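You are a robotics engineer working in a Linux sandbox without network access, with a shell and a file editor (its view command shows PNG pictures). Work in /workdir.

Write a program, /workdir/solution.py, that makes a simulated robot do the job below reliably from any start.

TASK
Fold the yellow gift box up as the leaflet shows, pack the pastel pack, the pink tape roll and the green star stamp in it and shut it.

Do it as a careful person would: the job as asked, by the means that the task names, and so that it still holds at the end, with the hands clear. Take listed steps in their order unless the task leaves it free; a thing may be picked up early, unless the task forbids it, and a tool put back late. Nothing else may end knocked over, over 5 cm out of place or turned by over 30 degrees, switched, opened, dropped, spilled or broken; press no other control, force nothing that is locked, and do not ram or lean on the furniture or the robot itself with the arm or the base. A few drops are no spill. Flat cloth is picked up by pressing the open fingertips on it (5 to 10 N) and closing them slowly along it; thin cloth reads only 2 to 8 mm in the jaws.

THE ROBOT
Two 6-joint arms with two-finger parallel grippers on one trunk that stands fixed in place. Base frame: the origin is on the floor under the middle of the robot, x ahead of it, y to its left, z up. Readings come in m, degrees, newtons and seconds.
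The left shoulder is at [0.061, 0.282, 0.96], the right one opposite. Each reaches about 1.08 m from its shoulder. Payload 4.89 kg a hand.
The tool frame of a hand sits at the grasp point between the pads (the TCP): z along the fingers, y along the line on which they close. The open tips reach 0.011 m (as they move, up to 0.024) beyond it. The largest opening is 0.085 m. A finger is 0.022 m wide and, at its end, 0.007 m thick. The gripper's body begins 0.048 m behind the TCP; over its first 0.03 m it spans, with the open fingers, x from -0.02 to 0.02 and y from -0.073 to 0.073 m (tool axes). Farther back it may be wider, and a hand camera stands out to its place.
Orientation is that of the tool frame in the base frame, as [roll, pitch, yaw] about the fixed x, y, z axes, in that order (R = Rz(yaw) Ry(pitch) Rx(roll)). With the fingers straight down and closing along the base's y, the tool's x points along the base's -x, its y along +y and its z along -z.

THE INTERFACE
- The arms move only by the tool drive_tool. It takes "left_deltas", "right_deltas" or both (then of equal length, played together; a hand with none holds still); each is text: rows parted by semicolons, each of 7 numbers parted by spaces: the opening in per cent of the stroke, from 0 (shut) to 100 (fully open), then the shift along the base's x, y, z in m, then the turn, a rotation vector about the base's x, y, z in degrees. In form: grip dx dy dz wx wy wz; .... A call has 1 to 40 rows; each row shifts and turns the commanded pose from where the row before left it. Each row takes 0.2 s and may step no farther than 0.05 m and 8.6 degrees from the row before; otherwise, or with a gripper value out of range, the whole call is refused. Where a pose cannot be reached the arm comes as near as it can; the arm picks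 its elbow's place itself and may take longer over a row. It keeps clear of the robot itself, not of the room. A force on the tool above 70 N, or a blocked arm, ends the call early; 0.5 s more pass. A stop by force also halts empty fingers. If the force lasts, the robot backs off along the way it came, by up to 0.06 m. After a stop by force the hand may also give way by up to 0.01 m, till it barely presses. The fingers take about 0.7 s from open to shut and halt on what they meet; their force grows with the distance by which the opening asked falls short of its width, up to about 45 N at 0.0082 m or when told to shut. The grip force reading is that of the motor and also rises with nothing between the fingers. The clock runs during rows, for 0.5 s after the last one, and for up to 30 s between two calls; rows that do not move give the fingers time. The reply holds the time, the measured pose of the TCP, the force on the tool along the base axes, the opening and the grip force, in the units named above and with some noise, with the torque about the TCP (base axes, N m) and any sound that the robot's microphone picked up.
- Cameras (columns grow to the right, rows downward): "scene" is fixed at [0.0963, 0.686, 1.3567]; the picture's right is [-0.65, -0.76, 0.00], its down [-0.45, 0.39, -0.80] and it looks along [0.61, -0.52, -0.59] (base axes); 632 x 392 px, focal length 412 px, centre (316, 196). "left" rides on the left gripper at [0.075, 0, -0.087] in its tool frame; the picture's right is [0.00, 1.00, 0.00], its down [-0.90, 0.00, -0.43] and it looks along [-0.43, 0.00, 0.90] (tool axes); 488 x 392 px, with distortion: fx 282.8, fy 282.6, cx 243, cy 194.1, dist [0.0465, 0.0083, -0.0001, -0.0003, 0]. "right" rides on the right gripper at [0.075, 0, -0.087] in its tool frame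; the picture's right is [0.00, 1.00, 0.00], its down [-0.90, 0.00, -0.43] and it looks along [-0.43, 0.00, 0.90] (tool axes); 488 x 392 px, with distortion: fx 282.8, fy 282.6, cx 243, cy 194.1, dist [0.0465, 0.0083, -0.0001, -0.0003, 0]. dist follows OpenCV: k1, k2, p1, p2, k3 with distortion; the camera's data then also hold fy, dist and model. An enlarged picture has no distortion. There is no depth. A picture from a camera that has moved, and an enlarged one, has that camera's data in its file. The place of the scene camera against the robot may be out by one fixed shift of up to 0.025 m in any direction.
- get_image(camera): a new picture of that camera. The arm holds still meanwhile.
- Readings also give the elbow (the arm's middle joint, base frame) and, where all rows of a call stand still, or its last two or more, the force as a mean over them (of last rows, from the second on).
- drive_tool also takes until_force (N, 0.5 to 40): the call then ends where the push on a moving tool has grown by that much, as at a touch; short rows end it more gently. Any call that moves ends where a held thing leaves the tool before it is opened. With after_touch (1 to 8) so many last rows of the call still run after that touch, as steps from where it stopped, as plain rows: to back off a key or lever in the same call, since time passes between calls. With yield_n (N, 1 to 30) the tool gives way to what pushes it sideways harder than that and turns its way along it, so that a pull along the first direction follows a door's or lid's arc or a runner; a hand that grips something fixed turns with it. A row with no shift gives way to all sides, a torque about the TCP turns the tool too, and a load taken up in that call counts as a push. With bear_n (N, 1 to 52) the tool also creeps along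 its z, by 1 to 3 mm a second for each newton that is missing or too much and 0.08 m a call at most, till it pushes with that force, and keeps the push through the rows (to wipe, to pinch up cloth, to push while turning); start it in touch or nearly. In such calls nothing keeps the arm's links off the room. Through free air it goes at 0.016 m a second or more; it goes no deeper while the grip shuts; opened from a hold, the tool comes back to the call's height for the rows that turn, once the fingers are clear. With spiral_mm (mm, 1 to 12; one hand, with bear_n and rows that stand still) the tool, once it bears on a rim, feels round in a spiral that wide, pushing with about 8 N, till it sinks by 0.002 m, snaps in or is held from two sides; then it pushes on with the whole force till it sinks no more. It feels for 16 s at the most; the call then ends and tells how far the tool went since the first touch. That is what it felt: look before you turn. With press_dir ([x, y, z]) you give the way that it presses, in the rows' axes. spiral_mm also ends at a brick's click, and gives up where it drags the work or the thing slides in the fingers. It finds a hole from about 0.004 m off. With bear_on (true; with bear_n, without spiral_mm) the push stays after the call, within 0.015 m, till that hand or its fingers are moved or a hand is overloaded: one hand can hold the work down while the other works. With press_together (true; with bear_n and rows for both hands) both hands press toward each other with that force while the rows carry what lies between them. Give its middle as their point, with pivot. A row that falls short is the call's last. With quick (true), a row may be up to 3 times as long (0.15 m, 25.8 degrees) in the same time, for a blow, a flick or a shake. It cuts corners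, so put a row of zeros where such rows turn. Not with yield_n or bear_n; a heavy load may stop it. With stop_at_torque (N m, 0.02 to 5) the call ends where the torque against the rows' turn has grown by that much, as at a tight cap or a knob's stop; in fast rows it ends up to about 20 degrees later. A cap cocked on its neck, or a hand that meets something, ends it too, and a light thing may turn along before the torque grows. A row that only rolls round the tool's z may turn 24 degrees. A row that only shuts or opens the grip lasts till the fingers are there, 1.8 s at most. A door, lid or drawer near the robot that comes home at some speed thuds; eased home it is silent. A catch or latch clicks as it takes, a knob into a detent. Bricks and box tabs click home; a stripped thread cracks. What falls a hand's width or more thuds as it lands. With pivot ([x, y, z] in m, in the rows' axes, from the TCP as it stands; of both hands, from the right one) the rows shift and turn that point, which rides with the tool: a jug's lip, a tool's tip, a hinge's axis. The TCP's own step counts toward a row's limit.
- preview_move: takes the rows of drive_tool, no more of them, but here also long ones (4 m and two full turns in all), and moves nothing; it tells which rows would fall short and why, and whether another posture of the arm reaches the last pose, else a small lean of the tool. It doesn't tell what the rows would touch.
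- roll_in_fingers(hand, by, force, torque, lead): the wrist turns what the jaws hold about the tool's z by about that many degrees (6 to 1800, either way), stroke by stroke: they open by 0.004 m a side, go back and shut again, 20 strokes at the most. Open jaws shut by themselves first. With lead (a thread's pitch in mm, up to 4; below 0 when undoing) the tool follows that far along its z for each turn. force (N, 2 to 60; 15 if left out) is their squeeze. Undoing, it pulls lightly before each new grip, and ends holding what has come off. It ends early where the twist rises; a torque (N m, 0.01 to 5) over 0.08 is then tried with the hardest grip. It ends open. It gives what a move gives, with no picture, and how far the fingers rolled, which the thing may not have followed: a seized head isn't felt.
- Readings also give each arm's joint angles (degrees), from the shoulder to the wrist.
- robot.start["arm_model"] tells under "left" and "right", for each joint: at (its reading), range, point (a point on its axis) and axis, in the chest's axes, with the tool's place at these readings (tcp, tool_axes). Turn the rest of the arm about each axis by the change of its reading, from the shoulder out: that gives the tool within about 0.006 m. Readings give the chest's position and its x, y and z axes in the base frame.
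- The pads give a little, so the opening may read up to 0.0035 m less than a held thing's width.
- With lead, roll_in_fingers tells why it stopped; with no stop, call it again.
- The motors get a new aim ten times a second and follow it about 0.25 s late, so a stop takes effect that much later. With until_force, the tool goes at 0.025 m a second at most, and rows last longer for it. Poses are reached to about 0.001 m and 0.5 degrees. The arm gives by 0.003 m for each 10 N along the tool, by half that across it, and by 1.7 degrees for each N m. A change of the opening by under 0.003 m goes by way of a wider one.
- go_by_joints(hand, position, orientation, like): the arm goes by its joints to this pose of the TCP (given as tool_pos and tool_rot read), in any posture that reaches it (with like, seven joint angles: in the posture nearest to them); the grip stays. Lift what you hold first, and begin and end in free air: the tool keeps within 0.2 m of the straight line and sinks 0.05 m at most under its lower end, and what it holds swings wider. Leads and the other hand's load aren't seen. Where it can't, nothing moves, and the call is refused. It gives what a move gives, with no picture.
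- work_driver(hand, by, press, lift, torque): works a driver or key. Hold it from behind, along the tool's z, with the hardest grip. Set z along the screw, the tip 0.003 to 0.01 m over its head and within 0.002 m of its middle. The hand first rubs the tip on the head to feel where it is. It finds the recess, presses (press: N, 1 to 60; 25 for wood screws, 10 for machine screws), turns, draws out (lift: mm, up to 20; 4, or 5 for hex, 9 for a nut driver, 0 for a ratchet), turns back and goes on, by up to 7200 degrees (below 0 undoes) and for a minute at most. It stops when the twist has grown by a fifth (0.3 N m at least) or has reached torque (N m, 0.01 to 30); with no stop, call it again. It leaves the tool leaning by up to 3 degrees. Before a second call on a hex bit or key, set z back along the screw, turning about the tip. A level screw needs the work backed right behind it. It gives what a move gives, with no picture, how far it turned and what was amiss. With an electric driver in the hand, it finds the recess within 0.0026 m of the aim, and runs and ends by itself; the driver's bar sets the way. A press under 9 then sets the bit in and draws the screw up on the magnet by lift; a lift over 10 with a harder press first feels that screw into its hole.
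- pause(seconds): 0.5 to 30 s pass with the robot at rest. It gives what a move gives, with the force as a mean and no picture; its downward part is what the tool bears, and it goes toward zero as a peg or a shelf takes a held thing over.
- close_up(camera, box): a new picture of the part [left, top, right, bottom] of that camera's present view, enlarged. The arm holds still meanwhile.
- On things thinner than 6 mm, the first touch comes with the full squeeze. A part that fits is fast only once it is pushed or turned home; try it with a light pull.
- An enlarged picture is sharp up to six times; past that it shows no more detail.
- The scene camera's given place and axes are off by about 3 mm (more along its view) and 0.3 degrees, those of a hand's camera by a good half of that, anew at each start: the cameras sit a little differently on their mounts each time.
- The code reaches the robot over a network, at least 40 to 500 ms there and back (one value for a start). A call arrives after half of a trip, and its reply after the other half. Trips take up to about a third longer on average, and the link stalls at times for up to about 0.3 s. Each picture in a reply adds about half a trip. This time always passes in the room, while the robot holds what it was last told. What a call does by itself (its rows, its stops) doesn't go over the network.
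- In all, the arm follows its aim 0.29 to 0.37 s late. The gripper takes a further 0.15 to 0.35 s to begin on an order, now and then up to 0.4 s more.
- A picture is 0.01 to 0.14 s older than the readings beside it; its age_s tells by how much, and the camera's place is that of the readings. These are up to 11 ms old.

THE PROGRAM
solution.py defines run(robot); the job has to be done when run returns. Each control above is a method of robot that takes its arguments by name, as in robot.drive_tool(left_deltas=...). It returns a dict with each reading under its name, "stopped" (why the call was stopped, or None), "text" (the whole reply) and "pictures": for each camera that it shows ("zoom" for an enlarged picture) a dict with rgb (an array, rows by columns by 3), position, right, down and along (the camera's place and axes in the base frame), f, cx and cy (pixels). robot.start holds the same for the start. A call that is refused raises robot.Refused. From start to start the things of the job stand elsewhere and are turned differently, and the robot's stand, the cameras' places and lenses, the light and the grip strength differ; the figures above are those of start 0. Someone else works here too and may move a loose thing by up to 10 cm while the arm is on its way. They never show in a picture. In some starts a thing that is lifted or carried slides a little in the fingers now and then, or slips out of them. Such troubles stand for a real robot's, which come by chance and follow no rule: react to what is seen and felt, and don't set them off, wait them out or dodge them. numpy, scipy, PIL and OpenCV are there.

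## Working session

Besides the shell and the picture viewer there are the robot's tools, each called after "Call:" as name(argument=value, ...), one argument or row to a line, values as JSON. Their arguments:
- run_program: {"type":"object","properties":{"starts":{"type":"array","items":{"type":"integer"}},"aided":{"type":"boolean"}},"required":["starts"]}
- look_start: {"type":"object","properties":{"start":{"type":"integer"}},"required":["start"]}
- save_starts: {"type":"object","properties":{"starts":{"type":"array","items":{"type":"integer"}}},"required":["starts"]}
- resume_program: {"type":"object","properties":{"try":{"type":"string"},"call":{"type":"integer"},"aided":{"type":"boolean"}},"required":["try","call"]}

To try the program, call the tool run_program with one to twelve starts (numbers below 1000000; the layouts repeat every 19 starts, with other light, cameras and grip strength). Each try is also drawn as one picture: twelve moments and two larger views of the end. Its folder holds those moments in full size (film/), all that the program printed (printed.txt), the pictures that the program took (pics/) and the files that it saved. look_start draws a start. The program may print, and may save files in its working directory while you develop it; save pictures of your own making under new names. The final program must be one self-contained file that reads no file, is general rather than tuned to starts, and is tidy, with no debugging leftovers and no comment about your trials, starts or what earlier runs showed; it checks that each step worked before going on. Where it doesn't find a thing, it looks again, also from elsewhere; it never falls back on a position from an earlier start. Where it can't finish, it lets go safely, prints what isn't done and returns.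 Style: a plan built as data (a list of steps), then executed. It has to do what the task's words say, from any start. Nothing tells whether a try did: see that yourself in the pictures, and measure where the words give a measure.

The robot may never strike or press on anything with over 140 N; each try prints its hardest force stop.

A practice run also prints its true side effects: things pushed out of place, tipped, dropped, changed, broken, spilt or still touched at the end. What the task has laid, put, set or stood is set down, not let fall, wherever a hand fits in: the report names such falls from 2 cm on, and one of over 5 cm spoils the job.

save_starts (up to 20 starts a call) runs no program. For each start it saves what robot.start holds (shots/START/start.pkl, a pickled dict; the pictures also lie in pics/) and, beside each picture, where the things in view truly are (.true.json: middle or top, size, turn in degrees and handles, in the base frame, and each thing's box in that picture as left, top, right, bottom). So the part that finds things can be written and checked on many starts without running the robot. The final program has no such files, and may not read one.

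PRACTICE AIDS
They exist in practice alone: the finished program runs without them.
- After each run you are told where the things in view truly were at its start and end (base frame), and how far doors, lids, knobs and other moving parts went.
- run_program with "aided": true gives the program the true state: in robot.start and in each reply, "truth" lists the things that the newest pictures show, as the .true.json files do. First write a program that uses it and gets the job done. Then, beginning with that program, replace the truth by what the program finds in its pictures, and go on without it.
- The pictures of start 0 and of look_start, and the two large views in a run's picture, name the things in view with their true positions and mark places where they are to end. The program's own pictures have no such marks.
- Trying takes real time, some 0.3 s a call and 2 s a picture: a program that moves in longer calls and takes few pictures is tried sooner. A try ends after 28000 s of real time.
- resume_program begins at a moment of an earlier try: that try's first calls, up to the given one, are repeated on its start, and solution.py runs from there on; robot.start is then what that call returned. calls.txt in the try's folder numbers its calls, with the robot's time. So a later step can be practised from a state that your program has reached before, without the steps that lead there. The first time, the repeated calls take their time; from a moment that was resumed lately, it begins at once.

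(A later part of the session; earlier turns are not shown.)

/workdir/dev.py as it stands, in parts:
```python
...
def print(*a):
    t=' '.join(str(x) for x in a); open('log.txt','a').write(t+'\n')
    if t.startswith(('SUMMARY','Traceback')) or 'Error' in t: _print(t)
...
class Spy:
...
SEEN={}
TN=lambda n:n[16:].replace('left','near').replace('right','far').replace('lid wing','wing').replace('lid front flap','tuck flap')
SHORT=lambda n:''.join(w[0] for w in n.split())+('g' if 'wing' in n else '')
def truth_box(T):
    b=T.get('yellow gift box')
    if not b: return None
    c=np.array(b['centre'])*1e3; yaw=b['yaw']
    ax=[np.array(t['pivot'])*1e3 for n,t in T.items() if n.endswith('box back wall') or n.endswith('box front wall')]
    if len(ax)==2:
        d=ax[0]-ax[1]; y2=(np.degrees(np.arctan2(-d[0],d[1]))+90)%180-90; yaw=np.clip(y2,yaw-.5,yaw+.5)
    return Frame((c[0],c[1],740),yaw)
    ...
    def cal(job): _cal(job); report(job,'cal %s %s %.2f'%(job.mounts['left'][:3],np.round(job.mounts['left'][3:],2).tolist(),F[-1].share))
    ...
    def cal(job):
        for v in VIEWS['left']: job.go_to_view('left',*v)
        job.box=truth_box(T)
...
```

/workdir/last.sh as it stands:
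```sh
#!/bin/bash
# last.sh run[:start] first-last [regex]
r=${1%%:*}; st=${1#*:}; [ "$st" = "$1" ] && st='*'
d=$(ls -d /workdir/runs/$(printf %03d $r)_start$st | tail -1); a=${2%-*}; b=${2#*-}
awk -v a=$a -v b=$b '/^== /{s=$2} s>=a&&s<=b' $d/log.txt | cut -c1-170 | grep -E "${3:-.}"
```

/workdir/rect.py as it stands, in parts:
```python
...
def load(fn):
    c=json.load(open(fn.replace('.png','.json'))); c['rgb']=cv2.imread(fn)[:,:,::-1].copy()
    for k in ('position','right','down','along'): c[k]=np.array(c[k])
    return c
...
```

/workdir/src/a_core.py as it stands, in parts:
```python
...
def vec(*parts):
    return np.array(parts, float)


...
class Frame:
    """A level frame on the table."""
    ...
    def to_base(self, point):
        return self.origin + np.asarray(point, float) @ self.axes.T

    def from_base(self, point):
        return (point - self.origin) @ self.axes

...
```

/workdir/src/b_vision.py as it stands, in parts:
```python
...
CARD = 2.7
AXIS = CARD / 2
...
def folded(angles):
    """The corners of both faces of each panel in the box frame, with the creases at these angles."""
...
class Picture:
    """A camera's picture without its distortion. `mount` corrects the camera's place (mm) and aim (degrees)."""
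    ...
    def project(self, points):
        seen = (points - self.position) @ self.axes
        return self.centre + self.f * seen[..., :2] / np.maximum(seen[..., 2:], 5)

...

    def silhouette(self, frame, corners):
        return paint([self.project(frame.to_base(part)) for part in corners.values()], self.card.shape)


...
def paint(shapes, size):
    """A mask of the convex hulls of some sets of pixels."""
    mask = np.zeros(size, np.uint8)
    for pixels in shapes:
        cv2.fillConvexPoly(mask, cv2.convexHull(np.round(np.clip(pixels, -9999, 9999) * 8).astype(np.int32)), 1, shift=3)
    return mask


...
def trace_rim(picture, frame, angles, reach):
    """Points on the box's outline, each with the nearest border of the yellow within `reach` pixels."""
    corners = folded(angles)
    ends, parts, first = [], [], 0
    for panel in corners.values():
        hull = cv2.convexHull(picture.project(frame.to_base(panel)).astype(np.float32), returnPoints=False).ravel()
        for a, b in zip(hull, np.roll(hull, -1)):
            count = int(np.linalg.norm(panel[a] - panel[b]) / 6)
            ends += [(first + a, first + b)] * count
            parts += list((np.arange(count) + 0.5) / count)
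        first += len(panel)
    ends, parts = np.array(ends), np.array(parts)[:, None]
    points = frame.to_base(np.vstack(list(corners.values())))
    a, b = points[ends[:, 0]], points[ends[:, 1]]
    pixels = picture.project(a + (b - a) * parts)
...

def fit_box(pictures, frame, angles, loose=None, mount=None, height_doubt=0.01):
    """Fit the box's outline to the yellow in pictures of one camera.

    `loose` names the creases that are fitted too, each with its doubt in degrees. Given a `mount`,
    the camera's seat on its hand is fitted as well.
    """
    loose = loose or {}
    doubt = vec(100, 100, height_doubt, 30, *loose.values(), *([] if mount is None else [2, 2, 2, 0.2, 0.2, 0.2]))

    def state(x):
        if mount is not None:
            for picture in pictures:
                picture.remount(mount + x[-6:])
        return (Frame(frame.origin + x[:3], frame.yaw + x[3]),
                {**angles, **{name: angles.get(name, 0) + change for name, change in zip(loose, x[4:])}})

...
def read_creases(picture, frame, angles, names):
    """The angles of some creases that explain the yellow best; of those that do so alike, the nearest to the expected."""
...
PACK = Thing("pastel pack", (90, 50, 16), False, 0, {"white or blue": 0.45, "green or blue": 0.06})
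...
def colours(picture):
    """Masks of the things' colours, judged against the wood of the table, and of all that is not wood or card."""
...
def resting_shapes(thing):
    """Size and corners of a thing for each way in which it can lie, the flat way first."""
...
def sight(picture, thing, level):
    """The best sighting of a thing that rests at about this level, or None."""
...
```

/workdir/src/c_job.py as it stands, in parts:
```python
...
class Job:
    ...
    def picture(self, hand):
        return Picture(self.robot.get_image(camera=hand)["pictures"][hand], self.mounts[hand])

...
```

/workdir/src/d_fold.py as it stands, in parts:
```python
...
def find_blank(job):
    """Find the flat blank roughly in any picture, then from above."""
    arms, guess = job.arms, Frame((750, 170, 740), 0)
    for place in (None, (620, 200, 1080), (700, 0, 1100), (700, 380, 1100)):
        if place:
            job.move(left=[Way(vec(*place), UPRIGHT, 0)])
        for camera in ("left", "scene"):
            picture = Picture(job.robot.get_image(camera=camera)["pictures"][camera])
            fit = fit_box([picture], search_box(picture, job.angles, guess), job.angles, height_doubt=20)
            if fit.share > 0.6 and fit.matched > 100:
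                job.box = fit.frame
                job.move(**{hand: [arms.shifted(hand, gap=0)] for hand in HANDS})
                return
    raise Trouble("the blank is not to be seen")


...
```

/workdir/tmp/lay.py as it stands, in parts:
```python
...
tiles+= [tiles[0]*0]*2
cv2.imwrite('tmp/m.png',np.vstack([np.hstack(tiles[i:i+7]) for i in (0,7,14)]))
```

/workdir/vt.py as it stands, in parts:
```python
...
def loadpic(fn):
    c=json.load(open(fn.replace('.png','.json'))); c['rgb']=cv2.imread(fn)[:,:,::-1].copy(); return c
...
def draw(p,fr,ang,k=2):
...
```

```bash
cd /workdir && cat vt.py | head -40; cat mont.py; ./last.sh 45:1 9-9 '^#' | head -12; ls runs/045_start1/pics | grep png | tr '\n' ' '; echo; ls runs/045_start3/pics | grep png | tr '\n' ' '
```

```text
import glob,json,time,pickle
exec(''.join(open(f).read() for f in sorted(glob.glob('/workdir/src/[abc]_*.py'))))
np.set_printoptions(precision=1,suppress=True,linewidth=200)
def loadpic(fn):
    c=json.load(open(fn.replace('.png','.json'))); c['rgb']=cv2.imread(fn)[:,:,::-1].copy(); return c
def truth(n):
    return {t['name']:t for c in ('scene','left','right') for t in json.load(open(f'/workdir/shots/{n}/pics/000_{c}.true.json'))['things']}
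def tframe(n):
    T=truth(n); b=T['yellow gift box']
    P=np.array([(np.array(T['yellow gift box '+k]['pivot'])[:2]*1e3) for k in ('front wall','lid','back wall','inner wall','wall top') if 'yellow gift box '+k in T])
    d=np.linalg.svd(P-P.mean(0))[2][0]; y=(np.degrees(np.arctan2(-d[0],d[1]))+90)%180-90
    return Frame((b['centre'][0]*1e3,b['centre'][1]*1e3,740),np.clip(y,b['yaw']-.5,b['yaw']+.5))
def draw(p,fr,ang,k=2):
    im=cv2.resize(p.rgb[:,:,::-1],None,fx=k,fy=k,interpolation=cv2.INTER_CUBIC)
    for part in folded(ang).values():
        px=(p.project(fr.to_base(part))+.5)*k-.5
        cv2.polylines(im,[cv2.convexHull(np.round(np.clip(px,-9999,9999)*8).astype(np.int32))],True,(255,0,0),1,cv2.LINE_AA,3)
    r=trace_rim(p,fr,ang,4)
    for q in r.pixel: cv2.circle(im,tuple(np.round(((q+.5)*k-.5)*8).astype(int)),12,(0,0,255),-1,cv2.LINE_AA,3)
    return im
import sys
from PIL import Image
out=sys.argv[1]; n=int(sys.argv[2]); fs=sys.argv[3:]
ims=[Image.open(f).convert('RGB') for f in fs]
W=max(i.width for i in ims);H=max(i.height for i in ims)
m=Image.new('RGB',(W*n,H*((len(ims)+n-1)//n)))
for k,i in enumerate(ims): m.paste(i,((k%n)*W,(k//n)*H))
m.save(out)
#75 t214 l[1.2 57.3 3.1] F[-7 -9 42] w0.0
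#76 t216 l[1.2 57.3 3.1] F[-0 -9 39] w0.0
#77 t220 r[-2.2 -212.9 0.3] F[-2 -13 2] w0.0
#78 t224 r[-2.1 -199.3 43.3] F[1 -9 4] w0.0
#80 t234 r[-2.6 -117 90.1] F[0 -2 2] w0.0
#88 t256 l[1.2 58.5 3.2] F[-0 0 37] w0.0
#97 t275 l[-0.1 58.3 3.4] F[-0 -8 37] w0.0
#100 t289 r[-1.4 -54.2 52.4] F[1 2 5] w0.0
000_left.png 000_right.png 000_scene.png 001_left.png 006_left.png 010_left.png 013_left.png 015_left.png 027_left.png 029_left.png 038_left.png 041_left.png 058_left.png 067_left.png 074_left.png 076_left.png 086_left.png 089_right.png 098_right.png 112_right.png 114_right.png 125_right.png 134_right.png 137_right.png 146_right.png 153_left.png 163_left.png 165_left.png 181_left.png 195_left.png 206_left.png 209_right.png 211_right.png 214_right.png 216_right.png 218_right.png 220_right.png 222_right.png 224_right.png 236_right.png 238_right.png 241_right.png 251_right.png 254_right.png 256_right.png 266_right.png 270_left.png 288_left.png 290_left.png 292_left.png 
000_left.png 000_right.png 000_scene.png 001_left.png 006_left.png 010_left.png 013_left.png 015_left.png 027_left.png 029_left.png 038_left.png 041_left.png 056_left.png 064_left.png 071_left.png 073_left.png 083_left.png 086_right.png 095_right.png 110_right.png 139_right.png 142_right.png 169_right.png 172_right.png 
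```

```bash
cd /workdir && cat > lk.py <<'EOF'
"""helpers over logged looks: looks(run) -> list of dict(n,cam,T,angles,box,mount,step,fn)"""
from vt import *
import os
TN=lambda n:n[16:].replace('left','near').replace('right','far').replace('lid wing','wing').replace('lid front flap','tuck flap').replace('lid flap','tuck flap')
def rundir(r):
    r=str(r); a,*b=r.split(':'); return glob.glob('/workdir/runs/%03d_start%s'%(int(a),b[0] if b else '*'))[0]
def looks(r):
    d=rundir(r); L=json.load(open(d+'/looks.json')); fs=sorted(glob.glob(d+'/pics/*.png')); fs=fs[len(fs)-len(L):]
    for l,f in zip(L,fs): l['fn']=f; assert l['cam'] in f,(l['cam'],f)
    return L
def tbox(T):
    b=T.get('yellow gift box')
    if not b: return None
    c=np.array(b['centre'])*1e3; yaw=b['yaw']
    ax=[np.array(t['pivot'])*1e3 for n,t in T.items() if n.endswith('box back wall') or n.endswith('box front wall')]
    if len(ax)==2:
        d=ax[0]-ax[1]; y2=(np.degrees(np.arctan2(-d[0],d[1]))+90)%180-90; yaw=np.clip(y2,yaw-.5,yaw+.5)
    return Frame((c[0],c[1],740),yaw)
def tangles(l): return {**l['angles'],**{TN(n):t['now'] for n,t in l['T'].items() if 'now' in t and n.startswith('yellow gift')}}
def pic(l): return Picture(loadpic(l['fn']),np.array(l['mount']))
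def show(specs,out='tmp/m.png',cols=3,k=1,true=True):
    ims=[]
    for r,n in specs:
        l=min(looks(r),key=lambda l:abs(l['n']-n)); f=tbox(l['T'])
        im=draw(pic(l),f,tangles(l),k) if f and true else cv2.resize(pic(l).rgb[:,:,::-1],None,fx=k,fy=k)
        cv2.putText(im,'%s #%d'%(r,l['n']),(4,14),0,.5,(255,255,255),1); ims.append(im)
    while len(ims)%cols: ims.append(ims[0]*0)
    cv2.imwrite(out,np.vstack([np.hstack(ims[i:i+cols]) for i in range(0,len(ims),cols)]))
EOF
python3 -c "
from lk import *
show([('45:1',74),('45:1',85),('45:1',87),('45:3',84),('45:3',109),('45:1',106)])"
```

```text
(no output)
```

View /workdir/tmp/m.png

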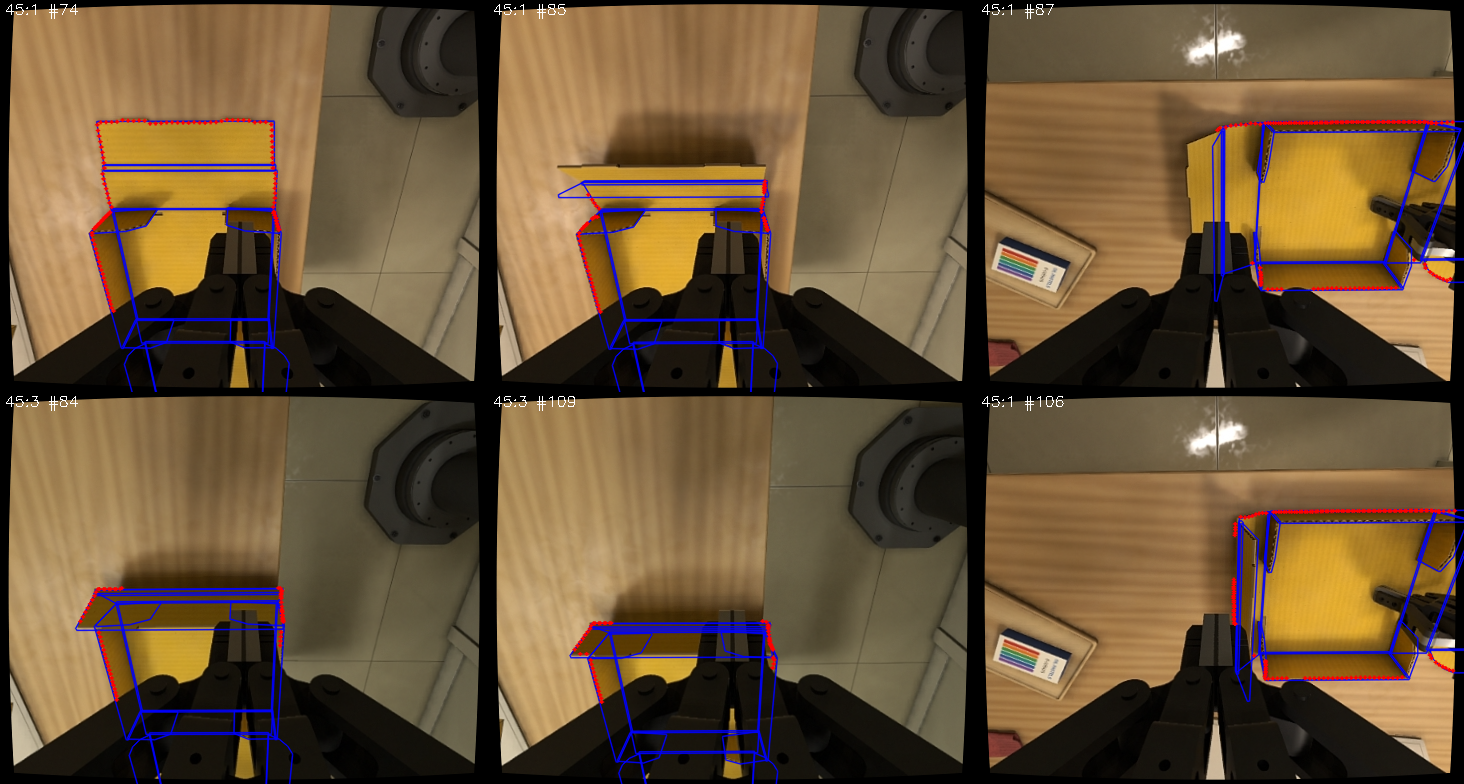

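```bash
cd /workdir && ./last.sh 45:8 4-9 'look|TROUB' | sed -E 's/( [0-9]+\/[01]\.[0-9]+){2,}/ ../' | cut -c1-150; ./last.sh 45:8 10-10 | sed -E 's/( [0-9]+\/[01]\.[0-9]+){2,}/ ../';  ./last.sh 45:8 12-15 'look|TROUB|stopp'; ./last.sh 45:8 19-19 | head -8
```

```text
> look l moved0.2 138/0.97 #31 err[0.2 0.6 -0.1] +0.0 |
> look l moved1.6 145/0.98 #41 err[-0.3 0.2 -0.1] -0.1 fs~92 | fbe=-22 ffe=-22 fs=88
> look l moved1.3 138/0.96 #47 err[0.4 0.5 -0.1] +0.1 fbe~90 | fbe=91 fs=84
> look l moved0.8 138/0.97 #54 err[0.3 1 -0.1] -0.0 nbe~90 | nbe=93 ns=84
> look l moved0.5 137/0.96 #56 err[-0 1.7 -0.1] +0.2 |
> look l moved0.7 137/0.96 #64 err[-0.5 1.9 -0.1] +0.2 ffe~85 | ffe=83 fs=89
> look r moved0.0 .. #67 err[-0.5 1.9 -0.1] -0.1 |
> look r moved0.0 .. #74 err[-0.5 1.9 -0.1] -0.1 nfe~85 | nfe=83 ns=91
> look r moved23.7 .. #85 err[2.8 -22.4 -0.1] -0.9 fw~57 wt~75 | fw=50 iw=7 nfe=87 ns=89 ffe=86 wt=50
== 10 roll the inner wall over #85 t227 rt330
#86 t229 l[-4.3 84.7 3.4] F[1 -7 38] w0.0
#87 t235 r[10.7 -74 81.3] F[1 -3 3] w85.0
#88 t241 r[10.6 -70.8 49.8] F[-2 0 5] w37.6 stopped in row 25 (right hand): the held thing left the tool; the commanded pose is now the measured one
#89 t242 l[-4.1 85.2 3.1] F[-6 -3 44] w0.0
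#90 t244 r[11.4 -70 49.6] F[-2 1 7] w35.4 stopped in row 3 (right hand): the held thing left the tool; the commanded pose is now the measured one
#91 t246 l[-3.3 84.6 3.3] F[-3 -5 41] w0.0
#92 t247 r[12 -69.7 50.1] F[-3 0 8] w33.5 stopped in row 3 (right hand): the held thing left the tool; the commanded pose is now the measured one
#93 t249 l[-2.6 84.6 3.2] F[-1 -3 40] w0.0
#94 t250 r[13 -68.9 49.3] F[-4 1 7] w33.5 stopped in row 1 (right hand): the held thing left the tool; the commanded pose is now the measured one
#95 t251 l[-2.2 84.5 3.1] F[4 -7 39] w0.0
#96 t256 r[10.4 -76 21.2] F[-1 3 2] w10.2 stopped in row 15 (right hand): the held thing left the tool; the commanded pose is now the measured one
#97 t257 l[-2.6 82.4 3.2] F[3 -11 39] w0.0
#98 t258 r[9.8 -76.2 20.5] F[4 27 7] w10.2
#99 t259 r[8.7 -79.5 21.5] F[1 33 10] w14.3
#100 t261 r[9.1 -88.5 19.7] F[0 13 9] w31.9
#101 t265 r[-2.9 -85.9 65.3] F[2 20 -18] w16.8
TROUBLE the tabs did not click home
#102 t267 l[-3.5 83.3 4.5] F[0 -11 42] w0.0
#103 t268 l[-7.3 115.9 39] F[-0 -2 3] w0.0
> look r moved14.6 .. #112 err[-2.1 -3.4 -0.1] +0.6 | iw=65 wt=43
> look r moved0.0 .. #117 err[-2.1 -3.4 -0.1] +0.6 |
#118 t295 l[0.4 60 3.2] F[-2 -9 37] w0.0
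#121 t308 r[9.5 -88.6 15.3] F[-1 -4 0] w11.0
#122 t309 r[9.8 -90.6 15.2] F[2 6 1] w15.3
#124 t316 r[-1.5 -89.8 75.2] F[-0 -0 0] w0.1 heard: click, click
> look r moved0.0 .. #126 err[-3.2 -5.4 -0.1] -0.0 fw~91 iw~92 | fw=90 iw=99 nfe=90 ffe=90 wt=80
> look l moved2.0 129/0.98 #141 err[-0.1 2.3 -0.1] -0.2 bw~30 l~6 | iw=101 l=4 wt=78
> look l moved0.3 125/0.96 #143 err[0 2 -0.1] -0.1 | bw=32
> look l moved1.4 127/0.91 #157 err[0.2 0.9 -0.1] -0.2 nwg~94 |
> look l moved5.2 127/0.91 #169 err[0.4 1 -0.1] -0.4 fwg~88 | bw=34
> look l moved0.9 132/0.93 #178 err[-0 1.6 -0.1] -0.2 tf~78 | bw=28 lf=78
== 19 shut the lid #221 t556 rt773
> look l moved1.4 137/0.96 #224 err[0.2 2 -0.1] -0.5 | nwg=93 fwg=81
#225 t566 r[2 -99.3 52.2] F[-4 -3 25] w0.1
#228 t582 l[-0.1 47.6 108.9] F[1 2 1] w0.1 TOUCH
#229 t583 r[3.3 -100.4 51.6] F[0 -4 24] w0.1
TROUBLE a wing caught on a side wall
#233 t589 r[3.2 -100.4 51.6] F[1 -5 24] w0.1
> look l moved8.3 9/0.07 9/0.07 87/0.36 127/0.51 127/0.51 124/0.49 #240 err[5.6 -2.1 -0.1] -0.3 | l=17 fwg=79
```

```bash
cd /workdir && ./last.sh 45:12 1-2 | sed -E 's/( [0-9]+\/[01]\.[0-9]+){2,}/ ../' | cut -c1-220|head -20;  ./last.sh 45:12 3-9 'look|TROUB' | sed -E 's/( [0-9]+\/[01]\.[0-9]+){2,}/ ../' | cut -c1-150; ./last.sh 45:12 10-10 | sed -E 's/( [0-9]+\/[01]\.[0-9]+){2,}/ ../' | head -16
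```

```text
== 1 measure the blank #2 t2 rt3
> look l moved5.1 130/0.97 #5 err[-2.6 -2.3 -1.3] -0.2 |
#6 t14 r[21.6 -41.8 4.7] F[6 4 27] w0.0
#7 t16 r[21.6 -41.7 3.4] F[4 -0 36] w0.0
> cal [2 0.4 -1.3] [0.05, 0.15, 0.08] 0.98 #12 err[0.7 -1.4 -0] -0.2 |
== 2 raise the near side #12 t23 rt33
#13 t29 l[-165.5 25.5 -0.2] F[-1 -1 3] w0.0 stopped in row 23 (left hand): the force on the tool passed its limit at 70 N (the readings are from after the stop); the comm
TROUBLE stopped in row 23 (left hand): the force on the tool passed its limit at 70 N (the readings are from after the stop); the commanded pose is now the measured one
#14 t30 l[-165.5 25.5 -0.2] F[-1 -1 3] w0.0
#17 t35 r[19.2 -42.6 4.7] F[-1 -1 4] w0.0
> look l moved0.5 130/0.97 #22 err[0.2 -1.4 -0] +0.1 |
#23 t46 r[16.4 -39.7 3.4] F[7 3 28] w0.0
#24 t48 r[16.4 -39.8 3.3] F[1 -1 37] w0.0
#25 t49 r[16.4 -39.7 3.4] F[6 1 38] w0.0
#26 t55 l[-163.9 24.4 0] F[-17 0 8] w0.0
#27 t58 l[-153.1 24.4 30.9] F[-17 2 7] w0.0
#29 t64 l[-77.8 67.3 25.2] F[-13 -0 16] w0.0
> look l moved0.9 136/0.99 #33 err[0.3 -1.1 -0] -0.0 ns~92 | nbe=-26 nfe=-26 ns=89
> look l moved4.1 138/0.98 #35 err[0.2 -1.6 -0] +0.0 |
> look l moved0.1 137/0.96 #42 err[0.9 -1.3 -0] +0.0 |
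> look l moved0.1 136/0.97 #44 err[0.8 -1.4 -0] +0.0 |
> look l moved1.8 138/0.94 #54 err[0.5 -0.3 -0] -0.1 fs~92 | fbe=-21 ffe=-21 fs=88
> look l moved2.4 141/0.98 #61 err[2 0.2 -0] +0.2 fbe~90 | fbe=91 fs=82
> look l moved0.9 136/0.96 #66 err[1.3 0.3 -0] +0.1 nbe~90 | nbe=92 ns=84
> look l moved0.9 134/0.95 #68 err[1 -0.4 -0] +0.0 |
> look l moved0.7 138/0.98 #76 err[0.6 -0 -0] -0.1 ffe~85 | ffe=83 fs=89
> look r moved0.0 113/0.87 #79 err[1.6 1 -0] -0.1 |
> look r moved0.0 .. #86 err[1.6 1 -0] -0.1 nfe~85 | nfe=82 ns=90
> look r moved20.9 .. #97 err[0.4 -21 -0] +0.7 fw~57 wt~77 | fw=50 iw=5 nfe=87 ffe=86 wt=53
== 10 roll the inner wall over #97 t256 rt371
#98 t259 l[0.4 82 3.3] F[-0 -5 38] w0.0
#100 t272 r[10.5 -74 41.6] F[-0 9 41] w50.4
#101 t274 r[10.4 -75.6 40.5] F[2 13 37] w50.4
#102 t276 r[10.6 -84.2 38.2] F[-1 -3 31] w50.9
#103 t278 r[10.5 -87.5 29.8] F[-2 -16 26] w48.6
#104 t280 r[10.9 -92.6 25.9] F[-0 -19 12] w48.6
#105 t282 r[11.2 -90 26] F[-1 -19 20] w48.0
#106 t285 r[11.2 -92.2 25.4] F[-1 -20 12] w48.0
#107 t287 r[11 -89.1 26.2] F[3 -16 19] w48.0
TROUBLE the inner wall did not come down
#108 t288 l[0.3 85.5 3.3] F[-1 4 36] w0.0
> look r moved18.7 .. #116 err[1.9 -47.5 -0] -0.1 | fw=20 iw=39 nfe=82 ffe=83 wt=46
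> look r moved0.0 .. #119 err[1.9 -47.5 -0] -0.1 |
#120 t308 l[-1.8 59.5 3.1] F[-1 -10 42] w0.0
#121 t310 l[-1.9 59.6 3.2] F[-1 -8 38] w0.0
```

```bash
cd /workdir && ./last.sh 45:8 13-14 | cut -c1-130; ./last.sh 45:1 13-14 '^#' | cut -c1-130; python3 -c "
from lk import *
show([('45:8',169),('45:1',157),('45:1',247)])"
```

```text
== 13 fold the near wing in #141 t360 rt495
> look l moved0.3 125/0.96 #143 err[0 2 -0.1] -0.1 | bw=32
#144 t367 r[-4.6 -18.7 3.2] F[-1 0 30] w0.0
#145 t369 r[-4.6 -18.8 3.1] F[0 0 36] w0.0
#147 t375 l[-124.4 257.5 117.2] F[-1 2 2] w3.0
#148 t376 l[-124.4 257.2 117.6] F[0 -2 -0] w3.0
#149 t382 l[-106.8 242.2 137.8] F[1 1 1] w3.0
#151 t388 l[-90.8 252.5 119] F[-4 -0 1] w35.7
#152 t390 l[-89.9 253.7 119.4] F[-2 3 3] w10.1
> look l moved1.4 127/0.91 #157 err[0.2 0.9 -0.1] -0.2 nwg~94 |
== 14 fold the far wing in #157 t403 rt548
#159 t410 l[122.1 258.4 117] F[-2 0 1] w2.8
#160 t411 l[122.1 258.4 117] F[-1 1 3] w2.8
#161 t417 l[104.3 243.3 137] F[0 -0 1] w2.8
#163 t423 l[89 252.9 119.5] F[4 -0 0] w36.2
#164 t425 l[88.8 253.7 118.6] F[2 3 2] w11.6
#166 t432 l[89.2 253.5 119.3] F[3 2 1] w36.1
> look l moved5.2 127/0.91 #169 err[0.4 1 -0.1] -0.4 fwg~88 | bw=34
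#132 t384 r[-6.4 -14 2.9] F[-0 1 25] w0.0
#133 t385 r[-6.3 -13.9 2.8] F[-2 -0 36] w0.0
#135 t393 l[-124.4 257.9 118.4] F[3 -1 -1] w3.0
#136 t394 l[-124.6 257.8 118.5] F[2 -1 -1] w3.0
#137 t400 l[-106.6 242.6 138.7] F[-2 3 3] w3.0
#139 t408 l[-91.2 250.7 120.8] F[-4 -1 0] w36.0
#140 t411 l[-90.4 251 120.8] F[-2 2 2] w12.5
#147 t430 l[121.4 257.4 118.6] F[-1 0 0] w2.9
#148 t432 l[121.4 257.4 118.6] F[-0 0 -0] w2.9
#149 t438 l[103.3 242.4 138.7] F[-0 2 1] w2.9
#151 t445 l[89.3 252.4 120.6] F[3 0 -0] w36.0
#152 t448 l[88.7 253.1 119.8] F[3 1 2] w12.2
```

View /workdir/tmp/m.png

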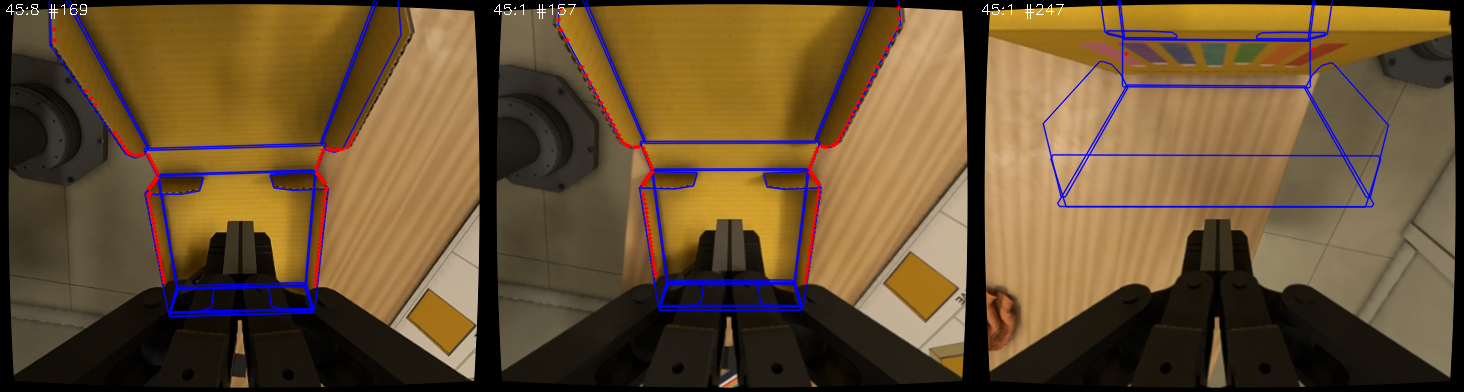

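```bash
cd /workdir && cat > tmp/t1.py <<'EOF'
import sys; sys.path.insert(0,'/workdir')
from lk import *
ims=[]
for r,n in (('45:8',169),('45:1',157)):
    l=min(looks(r),key=lambda l:abs(l['n']-n)); p=pic(l); ang=l['angles']; print({k:v for k,v in ang.items() if 'wing' in k or k in('lid','back wall')})
    loose={k:3 for k,a in ang.items() if a}
    fit=fit_box([p],Frame(l['box'][:3],l['box'][3]),ang,loose)
    print({k:round(v,1) for k,v in fit.angles.items() if 'wing' in k or k in('lid','back wall')})
    print([(a,int(np.sum(p.card*p.silhouette(fit.frame,folded({**fit.angles,'far wing':a}))))) for a in range(76,100,3)])
    im=draw(p,fit.frame,fit.angles,3)[:560,880:]; c=cv2.resize(((p.card+1)*127).astype(np.uint8),None,fx=3,fy=3)[:560,880:]
    ims+=[im,cv2.cvtColor(c,cv2.COLOR_GRAY2BGR)]
cv2.imwrite('tmp/m.png',cv2.resize(np.hstack(ims),None,fx=.66,fy=.66,interpolation=cv2.INTER_AREA))
EOF
python3 tmp/t1.py
```

```text
{'back wall': 30.0, 'lid': 6.0, 'near wing': 94.0, 'far wing': 90}
{'back wall': np.float64(33.2), 'lid': np.float64(6.0), 'near wing': np.float64(94.6), 'far wing': np.float64(86.4)}
[(76, 59637), (79, 60067), (82, 60441), (85, 60805), (88, 60936), (91, 60494), (94, 60022), (97, 59563)]
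{'back wall': 32.0, 'lid': 4.0, 'near wing': 92.0, 'far wing': 90}
{'back wall': np.float64(32.1), 'lid': np.float64(4.5), 'near wing': np.float64(92.2), 'far wing': np.float64(91.9)}
[(76, 54503), (79, 54893), (82, 55238), (85, 55667), (88, 56092), (91, 56476), (94, 56501), (97, 56024)]
```

View /workdir/tmp/m.png

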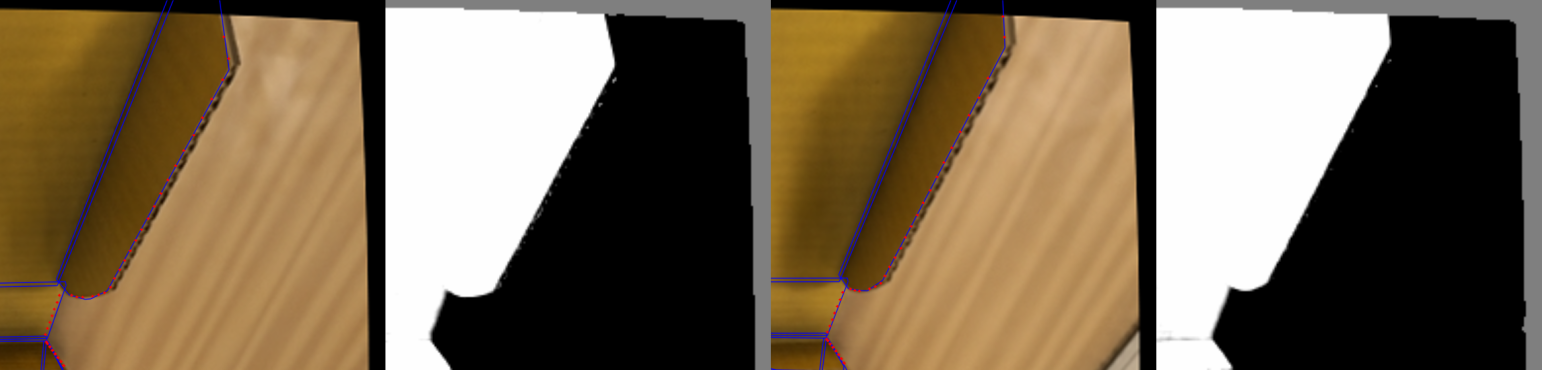

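```bash
cd /workdir && python3 - <<'EOF'
p='src/b_vision.py'; s=open(p).read()
s=s.replace('''    def silhouette(self, frame, corners):
        return paint([self.project(frame.to_base(part)) for part in corners.values()], self.card.shape)
''','''    def near_face(self, frame, panel):
        """Which of a panel's corners belong to the face that the camera sees; the cut edges aren't yellow."""
        count = len(panel) // 2
        return np.arange(count) + count * ((panel[count] - panel[0]) @ (frame.from_base(self.position) - panel[0]) > AXIS * CARD)

    def silhouette(self, frame, corners):
        return paint([self.project(frame.to_base(panel[self.near_face(frame, panel)])) for panel in corners.values()],
                     self.card.shape)
''')
s=s.replace('''        hull = cv2.convexHull(picture.project(frame.to_base(panel)).astype(np.float32), returnPoints=False).ravel()
''','''        face = picture.near_face(frame, panel)
        hull = face[cv2.convexHull(picture.project(frame.to_base(panel[face])).astype(np.float32), returnPoints=False).ravel()]
''')
s=s.replace("def fit_box(pictures, frame, angles, loose=None, mount=None, height_doubt=0.01):","def fit_box(pictures, frame, angles, loose=None, mount=None, doubt=(100, 100, 0.01, 30)):")
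s=s.replace('''    `loose` names the creases that are fitted too, each with its doubt in degrees. Given a `mount`,
    the camera's seat on its hand is fitted as well.''','''    `doubt` is that of the frame's x, y, z and yaw. `loose` names the creases that are fitted too, each with
    its doubt. Given a `mount`, the camera's seat on its hand is fitted as well.''')
s=s.replace("doubt = vec(100, 100, height_doubt, 30, *loose","doubt = vec(*doubt, *loose")
open(p,'w').write(s)
p='src/d_fold.py'; s=open(p).read()
s=s.replace("height_doubt=20","doubt=(100, 100, 20, 30)")
open(p,'w').write(s)
EOF
cat > tmp/t2.py <<'EOF'
import sys; sys.path.insert(0,'/workdir')
from lk import *
for r in ('37','45:1','45:3','45:8','45:12'):
    L=looks(r); cal=[l for l in L if l['step']==1 and l['cam']=='left'][-3:]
    f=fit_box([Picture(loadpic(l['fn'])) for l in cal],Frame(cal[0]['box'][:3],cal[0]['box'][3]),cal[0]['angles'],mount=np.zeros(6)); t=tbox(cal[0]['T'])
    print(r,'cal',t.from_base(f.frame.origin),round(f.frame.yaw-t.yaw,1),f.mount,round(f.share,2)); E={}
    for l in L:
        t=tbox(l['T'])
        if l['step']<2 or l['cam']!='left' or not t or l['step']>15: continue
        p=Picture(loadpic(l['fn']),f.mount); ang=l['angles']
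        fit=fit_box([p],Frame((*t.origin[:2]+1,740),t.yaw),ang,{k:3 for k,a in ang.items() if a})
        E.setdefault('xy',[]).append([*t.from_base(fit.frame.origin)[:2],fit.frame.yaw-t.yaw,fit.share*10])
        k={2:'near side',4:'far side',13:'near wing',14:'far wing'}.get(l['step'])
        if k and ang[k]>45: E.setdefault(k,[]).append((float(read_creases(p,fit.frame,{**fit.angles,k:ang[k]},[k])[k]),round(float(fit.angles[k])),round(tangles(l)[k])))
    print('  ',np.mean(E['xy'],0),np.std(E['xy'],0),{k:v for k,v in E.items() if k!='xy'})
EOF
python3 tmp/t2.py
```

```text
37 cal [-1.2 -0.8  0. ] -0.5 [ 1.9 -1.2 -1.9 -0.   0.1  0.2] 0.92
   [-1.3 -1.1 -0.2  9.4] [0.5 0.7 0.1 0.2] {'near side': [(90.0, 90, 90)], 'far side': [(88.0, 88, 88)]}
45:1 cal [ 0.2 -0.  -0.1] -0.2 [-0.1  1.  -1.8 -0.1  0.   0.1] 0.94
   [ 0.4  0.2 -0.   9.5] [0.6 0.7 0.1 0.3] {'near side': [(90.0, 90, 91)], 'far side': [(88.0, 87, 86)], 'near wing': [(90.0, 89, 90)], 'far wing': [(90.0, 89, 90)]}
45:3 cal [ 1. -1. -0.] 0.1 [ 0.2  0.1 -0.5  0.1 -0.   0.1] 0.96
   [ 1.5 -0.3  0.2  9.4] [0.5 0.7 0.1 0.4] {'near side': [(90.0, 89, 89)], 'far side': [(88.0, 87, 86)]}
45:8 cal [-0.3  0.1 -0.1] -0.0 [ 1.  -0.  -0.3 -0.1  0.1  0. ] 0.95
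   [-0.   1.  -0.   9.5] [0.5 0.8 0.1 0.3] {'near side': [(90.0, 90, 91)], 'far side': [(90.0, 88, 88)], 'near wing': [(92.0, 92, 90)], 'far wing': [(84.0, 84, 90)]}
45:12 cal [ 0.8 -1.3 -0. ] -0.2 [ 1.9  0.4 -1.3  0.   0.2  0.1] 0.97
   [ 0.8 -0.7  0.   9.5] [0.6 0.7 0.1 0.2] {'near side': [(90.0, 88, 89)], 'far side': [(90.0, 89, 88)]}
```

```bash
cd /workdir && ./last.sh 45:1 16-18 'see|==|TROU' | cut -c1-110; ./last.sh 45:8 16-18 'see|==|TROU' | cut -c1-110; cat dry.py | head -60
```

```text
== 16 pack the pastel pack #167 t488 rt655
  > see #170 True pack 0.93[1 -2] +0; roll 0.90[2 -2]; stamp 0.92[1 -3] +3
  > see #172 False 
  > see #174 True pack 0.96[1 -2] +0; roll 0.92[2 -3]; stamp 0.92[1 -2] +3
  > see #176 False 
  > see #178 True pack 0.95[1 -2] +0; roll 0.92[2 -3]; stamp 0.90[1 -3] +3
  > see #180 False 
  > see #182 True pack 0.95[1 -2] +0; roll 0.92[2 -3]; stamp 0.92[0 -2] +3
  > see #184 True pack 0.91[2 -1] +0
  > see #195 True pack 0.80[4 -0] +2
== 17 pack the pink tape roll #195 t554 rt755
  > see #197 True roll 0.90[2 -2]; stamp 0.92[-0 -2] +3
  > see #199 True roll 0.77[1 -1]; stamp 0.67[0 -1] -2
  > see #209 True roll 0.83[0 2]
== 18 pack the green star stamp #209 t589 rt803
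  > see #211 True stamp 0.92[-0 -2] +3
  > see #213 True stamp 0.89[1 -0] -2
  > see #223 True roll 0.84[0 2]; stamp 0.86[2 -0] -3
== 16 pack the pastel pack #178 t462 rt638
  > see #181 True pack 0.91[-0 -1] +2; roll 0.90[0 -3]; stamp 0.89[-0 -2] +0
  > see #183 True pack 0.91[-1 -1] +2
  > see #193 True pack 0.82[0 0] +3
== 17 pack the pink tape roll #193 t497 rt688
  > see #195 True roll 0.92[0 0]; stamp 0.91[-1 -0] +0
  > see #197 True roll 0.78[-1 1]; stamp 0.66[-2 -0] +5
  > see #207 True roll 0.86[0 -2]
== 18 pack the green star stamp #207 t527 rt734
  > see #209 True stamp 0.92[-1 1] +0
  > see #211 True stamp 0.83[-2 0] +0
  > see #221 True roll 0.86[-1 -1]; stamp 0.85[-1 -2] -3
import sys,pickle,json,numpy as np,importlib.util
from scipy.spatial.transform import Rotation as Rot
from kin import *
class Dry:
    is_dry=True
    class Refused(Exception): pass
    def __init__(s,n,box=None):
        s.start=pickle.load(open(f'shots/{n}/start.pkl','rb')); s.A=arms(n); s.q={h:s.A[h].at.copy() for h in s.A}
        T={t['name']:t for c in ('scene','left','right') for t in json.load(open(f'shots/{n}/pics/000_{c}.true.json'))['things']}
        if box: T={k:v for k,v in T.items() if 'pivot' not in v}; T['yellow gift box'].update(centre=[box[0]/1e3,box[1]/1e3,.741],yaw=box[2])
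        s.start['truth']=list(T.values()); s.p={h:s.A[h].fk(s.q[h])[:2] for h in s.A}; s.g={h:100 for h in s.A}; s.t=0; s.stat={}; s.stage=''
    def pause(s,seconds): s.stat[s.stage]['t']+=seconds
    def drive_tool(s,left_deltas=None,right_deltas=None,**kw):
        rows={h:[np.array(r.split(),float) for r in d.split(';')] for h,d in (('left',left_deltas),('right',right_deltas)) if d}
        st=s.stat.setdefault(s.stage,dict(gap=999,el=999,w2=999,fail=0,t=0))
        for k in range(len(list(rows.values())[0])):
            for h in rows:
                r=rows[h][k]; assert np.linalg.norm(r[1:4])<=.05; p,R=s.p[h]; s.p[h]=(p+r[1:4]*1e3,Rot.from_rotvec(np.radians(r[4:])).as_matrix()@R); s.g[h]=r[0]
                s.q[h],ok=s.A[h].ik(*s.p[h],s.q[h],40)
                if not ok: st['fail']+=1; st['why']=(h,np.round(s.q[h]).tolist())
                st['el']=min(st['el'],s.q[h][2]); st['w2']=min(st['w2'],abs(s.q[h][4]),170-abs(s.q[h][4]))
            g,w=gap(*[capsules(s.A[h],s.q[h],s.g[h]) for h in s.A],True)
            if g<st['gap']: st['gap']=g; st['pair']=tuple(map(int,w))
            st['t']+=.2
        st['t']+=1.2
        r=dict(s.start,stopped=None,text='')
        for h in s.A:
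            r[h+'_tool_pos']=s.p[h][0]/1e3; r[h+'_tool_rot']=Rot.from_matrix(s.p[h][1]).as_euler('xyz',degrees=True); r[h+'_gripper_width']=s.g[h]*.00085
            r[h+'_joint angles']=np.insert(s.q[h],2,0)
        return r
if __name__=='__main__':
    sp=importlib.util.spec_from_file_location('sol','solution.py'); m=importlib.util.module_from_spec(sp); sp.loader.exec_module(m)
    cases=[(int(a),None) for a in sys.argv[1:]] or [(n,None) for n in (0,1,5,7,8,9,12,16)]+[(1,(835,290,-15)),(8,(835,50,20)),(8,(680,50,25))]
    R={}
    for n,b in cases:
        d=Dry(n,b); m.run(d)
        for k,v in d.stat.items(): R.setdefault(k,[]).append(v)
    print(' '*19,*['%-8s'%(n if not b else 'x') for n,b in cases])
    for k,vs in R.items():
        w=min(vs,key=lambda v:v['gap'])
        print('%-19s'%k,*['%3.0f/%-3.0f%s'%(v['gap'],v['el'],'!' if v['fail'] else ' ') for v in vs],w.get('pair'),'w2 %.0f t %.0f'%(min(v['w2'] for v in vs),vs[0]['t']),*[v['why'] for v in vs if v['fail']][:1])
```

```bash
cd /workdir && python3 -c "
from lk import *
show([('45:1',172),('45:1',195),('45:1',199),('45:1',223),('45:8',197),('45:8',193)],true=False)"
```

```text
(no output)
```

View /workdir/tmp/m.png

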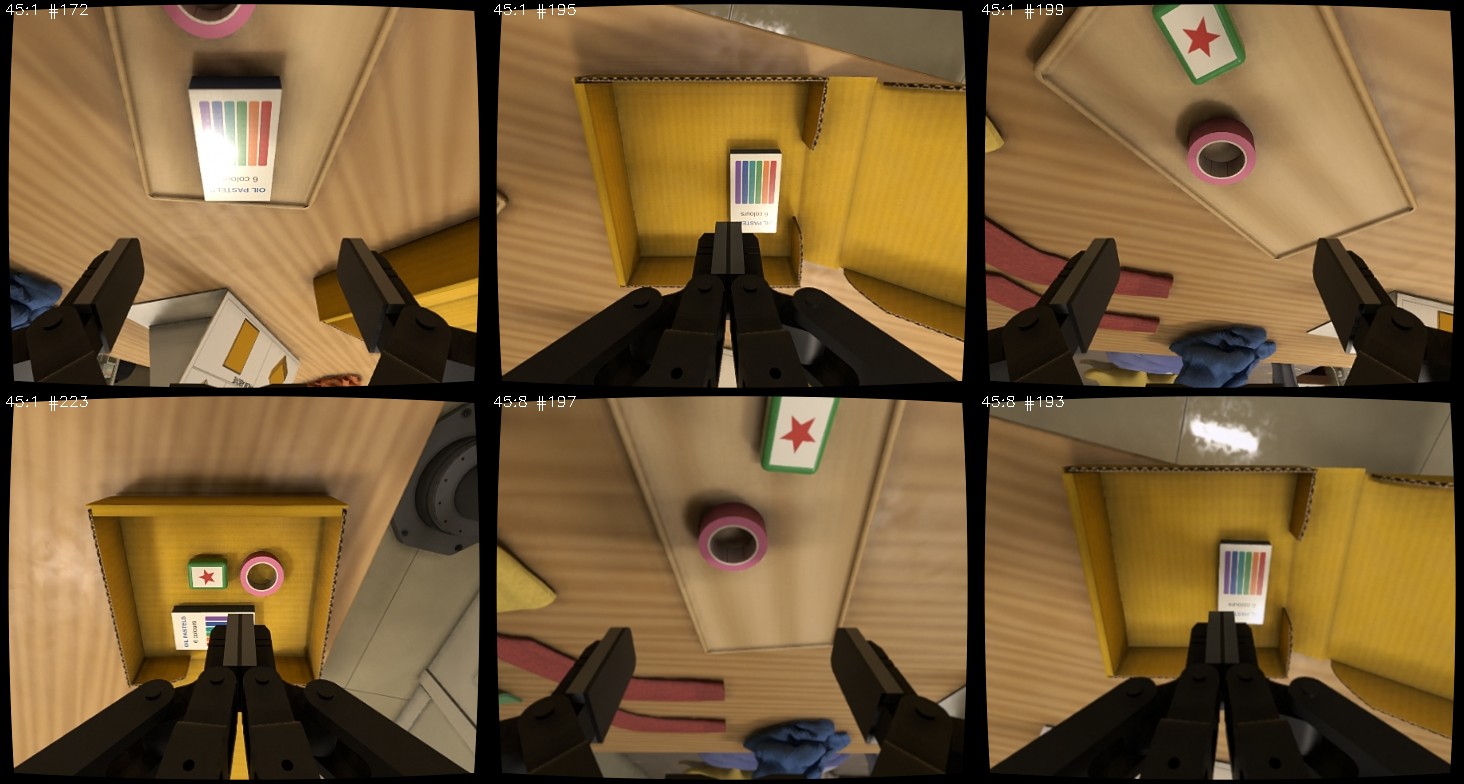

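```bash
cd /workdir && cat > tmp/t3.py <<'EOF'
import sys; sys.path.insert(0,'/workdir')
from lk import *
for r,n in (('45:1',172),('45:1',195),('45:1',184),('45:8',193)):
    l=min(looks(r),key=lambda l:abs(l['n']-n)); p=pic(l)
    s=sight(p,PACK._replace(shows={"white or blue":.1}),745 if n<190 else 742.7); m,lit=colours(p)
    ins=paint([p.project(s.frame.to_base(dict(resting_shapes(PACK))[s.size]))],lit.shape)>0
    print(n,round(s.score,2),{k:round(float(v[ins].mean()),3) for k,v in m.items()})
l=min(looks('45:1'),key=lambda l:abs(l['n']-172)); p=pic(l); print(p.rgb[82,200:280:20],p.rgb[130,200:280:6])
EOF
python3 tmp/t3.py; cat it.py | head -30
```

```text
172 0.91 {'white or blue': 0.717, 'pink': 0.0, 'green': 0.035, 'green or blue': 0.047, 'any': 0.804}
195 0.8 {'white or blue': 0.72, 'pink': 0.037, 'green': 0.05, 'green or blue': 0.18, 'any': 0.875}
184 0.91 {'white or blue': 0.71, 'pink': 0.0, 'green': 0.041, 'green or blue': 0.062, 'any': 0.807}
193 0.82 {'white or blue': 0.703, 'pink': 0.04, 'green': 0.044, 'green or blue': 0.171, 'any': 0.847}
[[25 22 24]
 [25 21 23]
 [25 21 24]
 [23 20 23]] [[255 254 250]
 [255 252 251]
 [255 253 253]
 [238 231 232]
 [254 254 248]
 [205 219 201]
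 [249 248 219]
 [173 191 150]
 [251 215 179]
 [220 148 106]
 [177 118 100]
 [175  94  82]
 [206 188 161]
 [126 103  74]]
exec(open('vt.py').read())
import sys
def test(fn,T,seen=None):
    p=Picture(loadpic(fn)); out=''; bad=False
    for th in (PACK,TAPE,STAMP):
        t0=time.time(); s=sight(p,th,745); t=T[th.name]; c=np.array(t['centre'])*1e3
        px=p.project(c); vis=(px>15).all() and (px<np.array(p.card.shape[::-1])-15).all() and sample(p.rgb,px[None,None])[0,0].max()>50
        if s is None: out+=' | -' +('MISS' if vis else ''); continue
        e=(s.frame.origin-c)[:2]; dy=0 if th.round else (s.frame.yaw-t['yaw']-90+90)%180-90
        out+=' | %s%+.0f s%.2f%s%s'%(np.round(e).astype(int),dy,s.score,'' if s.size==th.size else ' SIDE',' BAD' if np.linalg.norm(e)>(25 if 'scene' in fn else 9) or abs(dy)>15 else '')
    return ' '.join(out.split())
if __name__=='__main__':
  for n in (0,3,8,12):
    for fn in sorted(glob.glob(f'runs/034_start{n}/pics/*_right.png'))[1:]: print(n,fn[-13:-10],test(fn,truth(n)))
  for n in range(38):
    o=test(f'shots/{n}/pics/000_right.png',truth(n))
    if n<6 or 'MISS' in o or 'BAD' in o or 'SIDE' in o: print(n,o)
```

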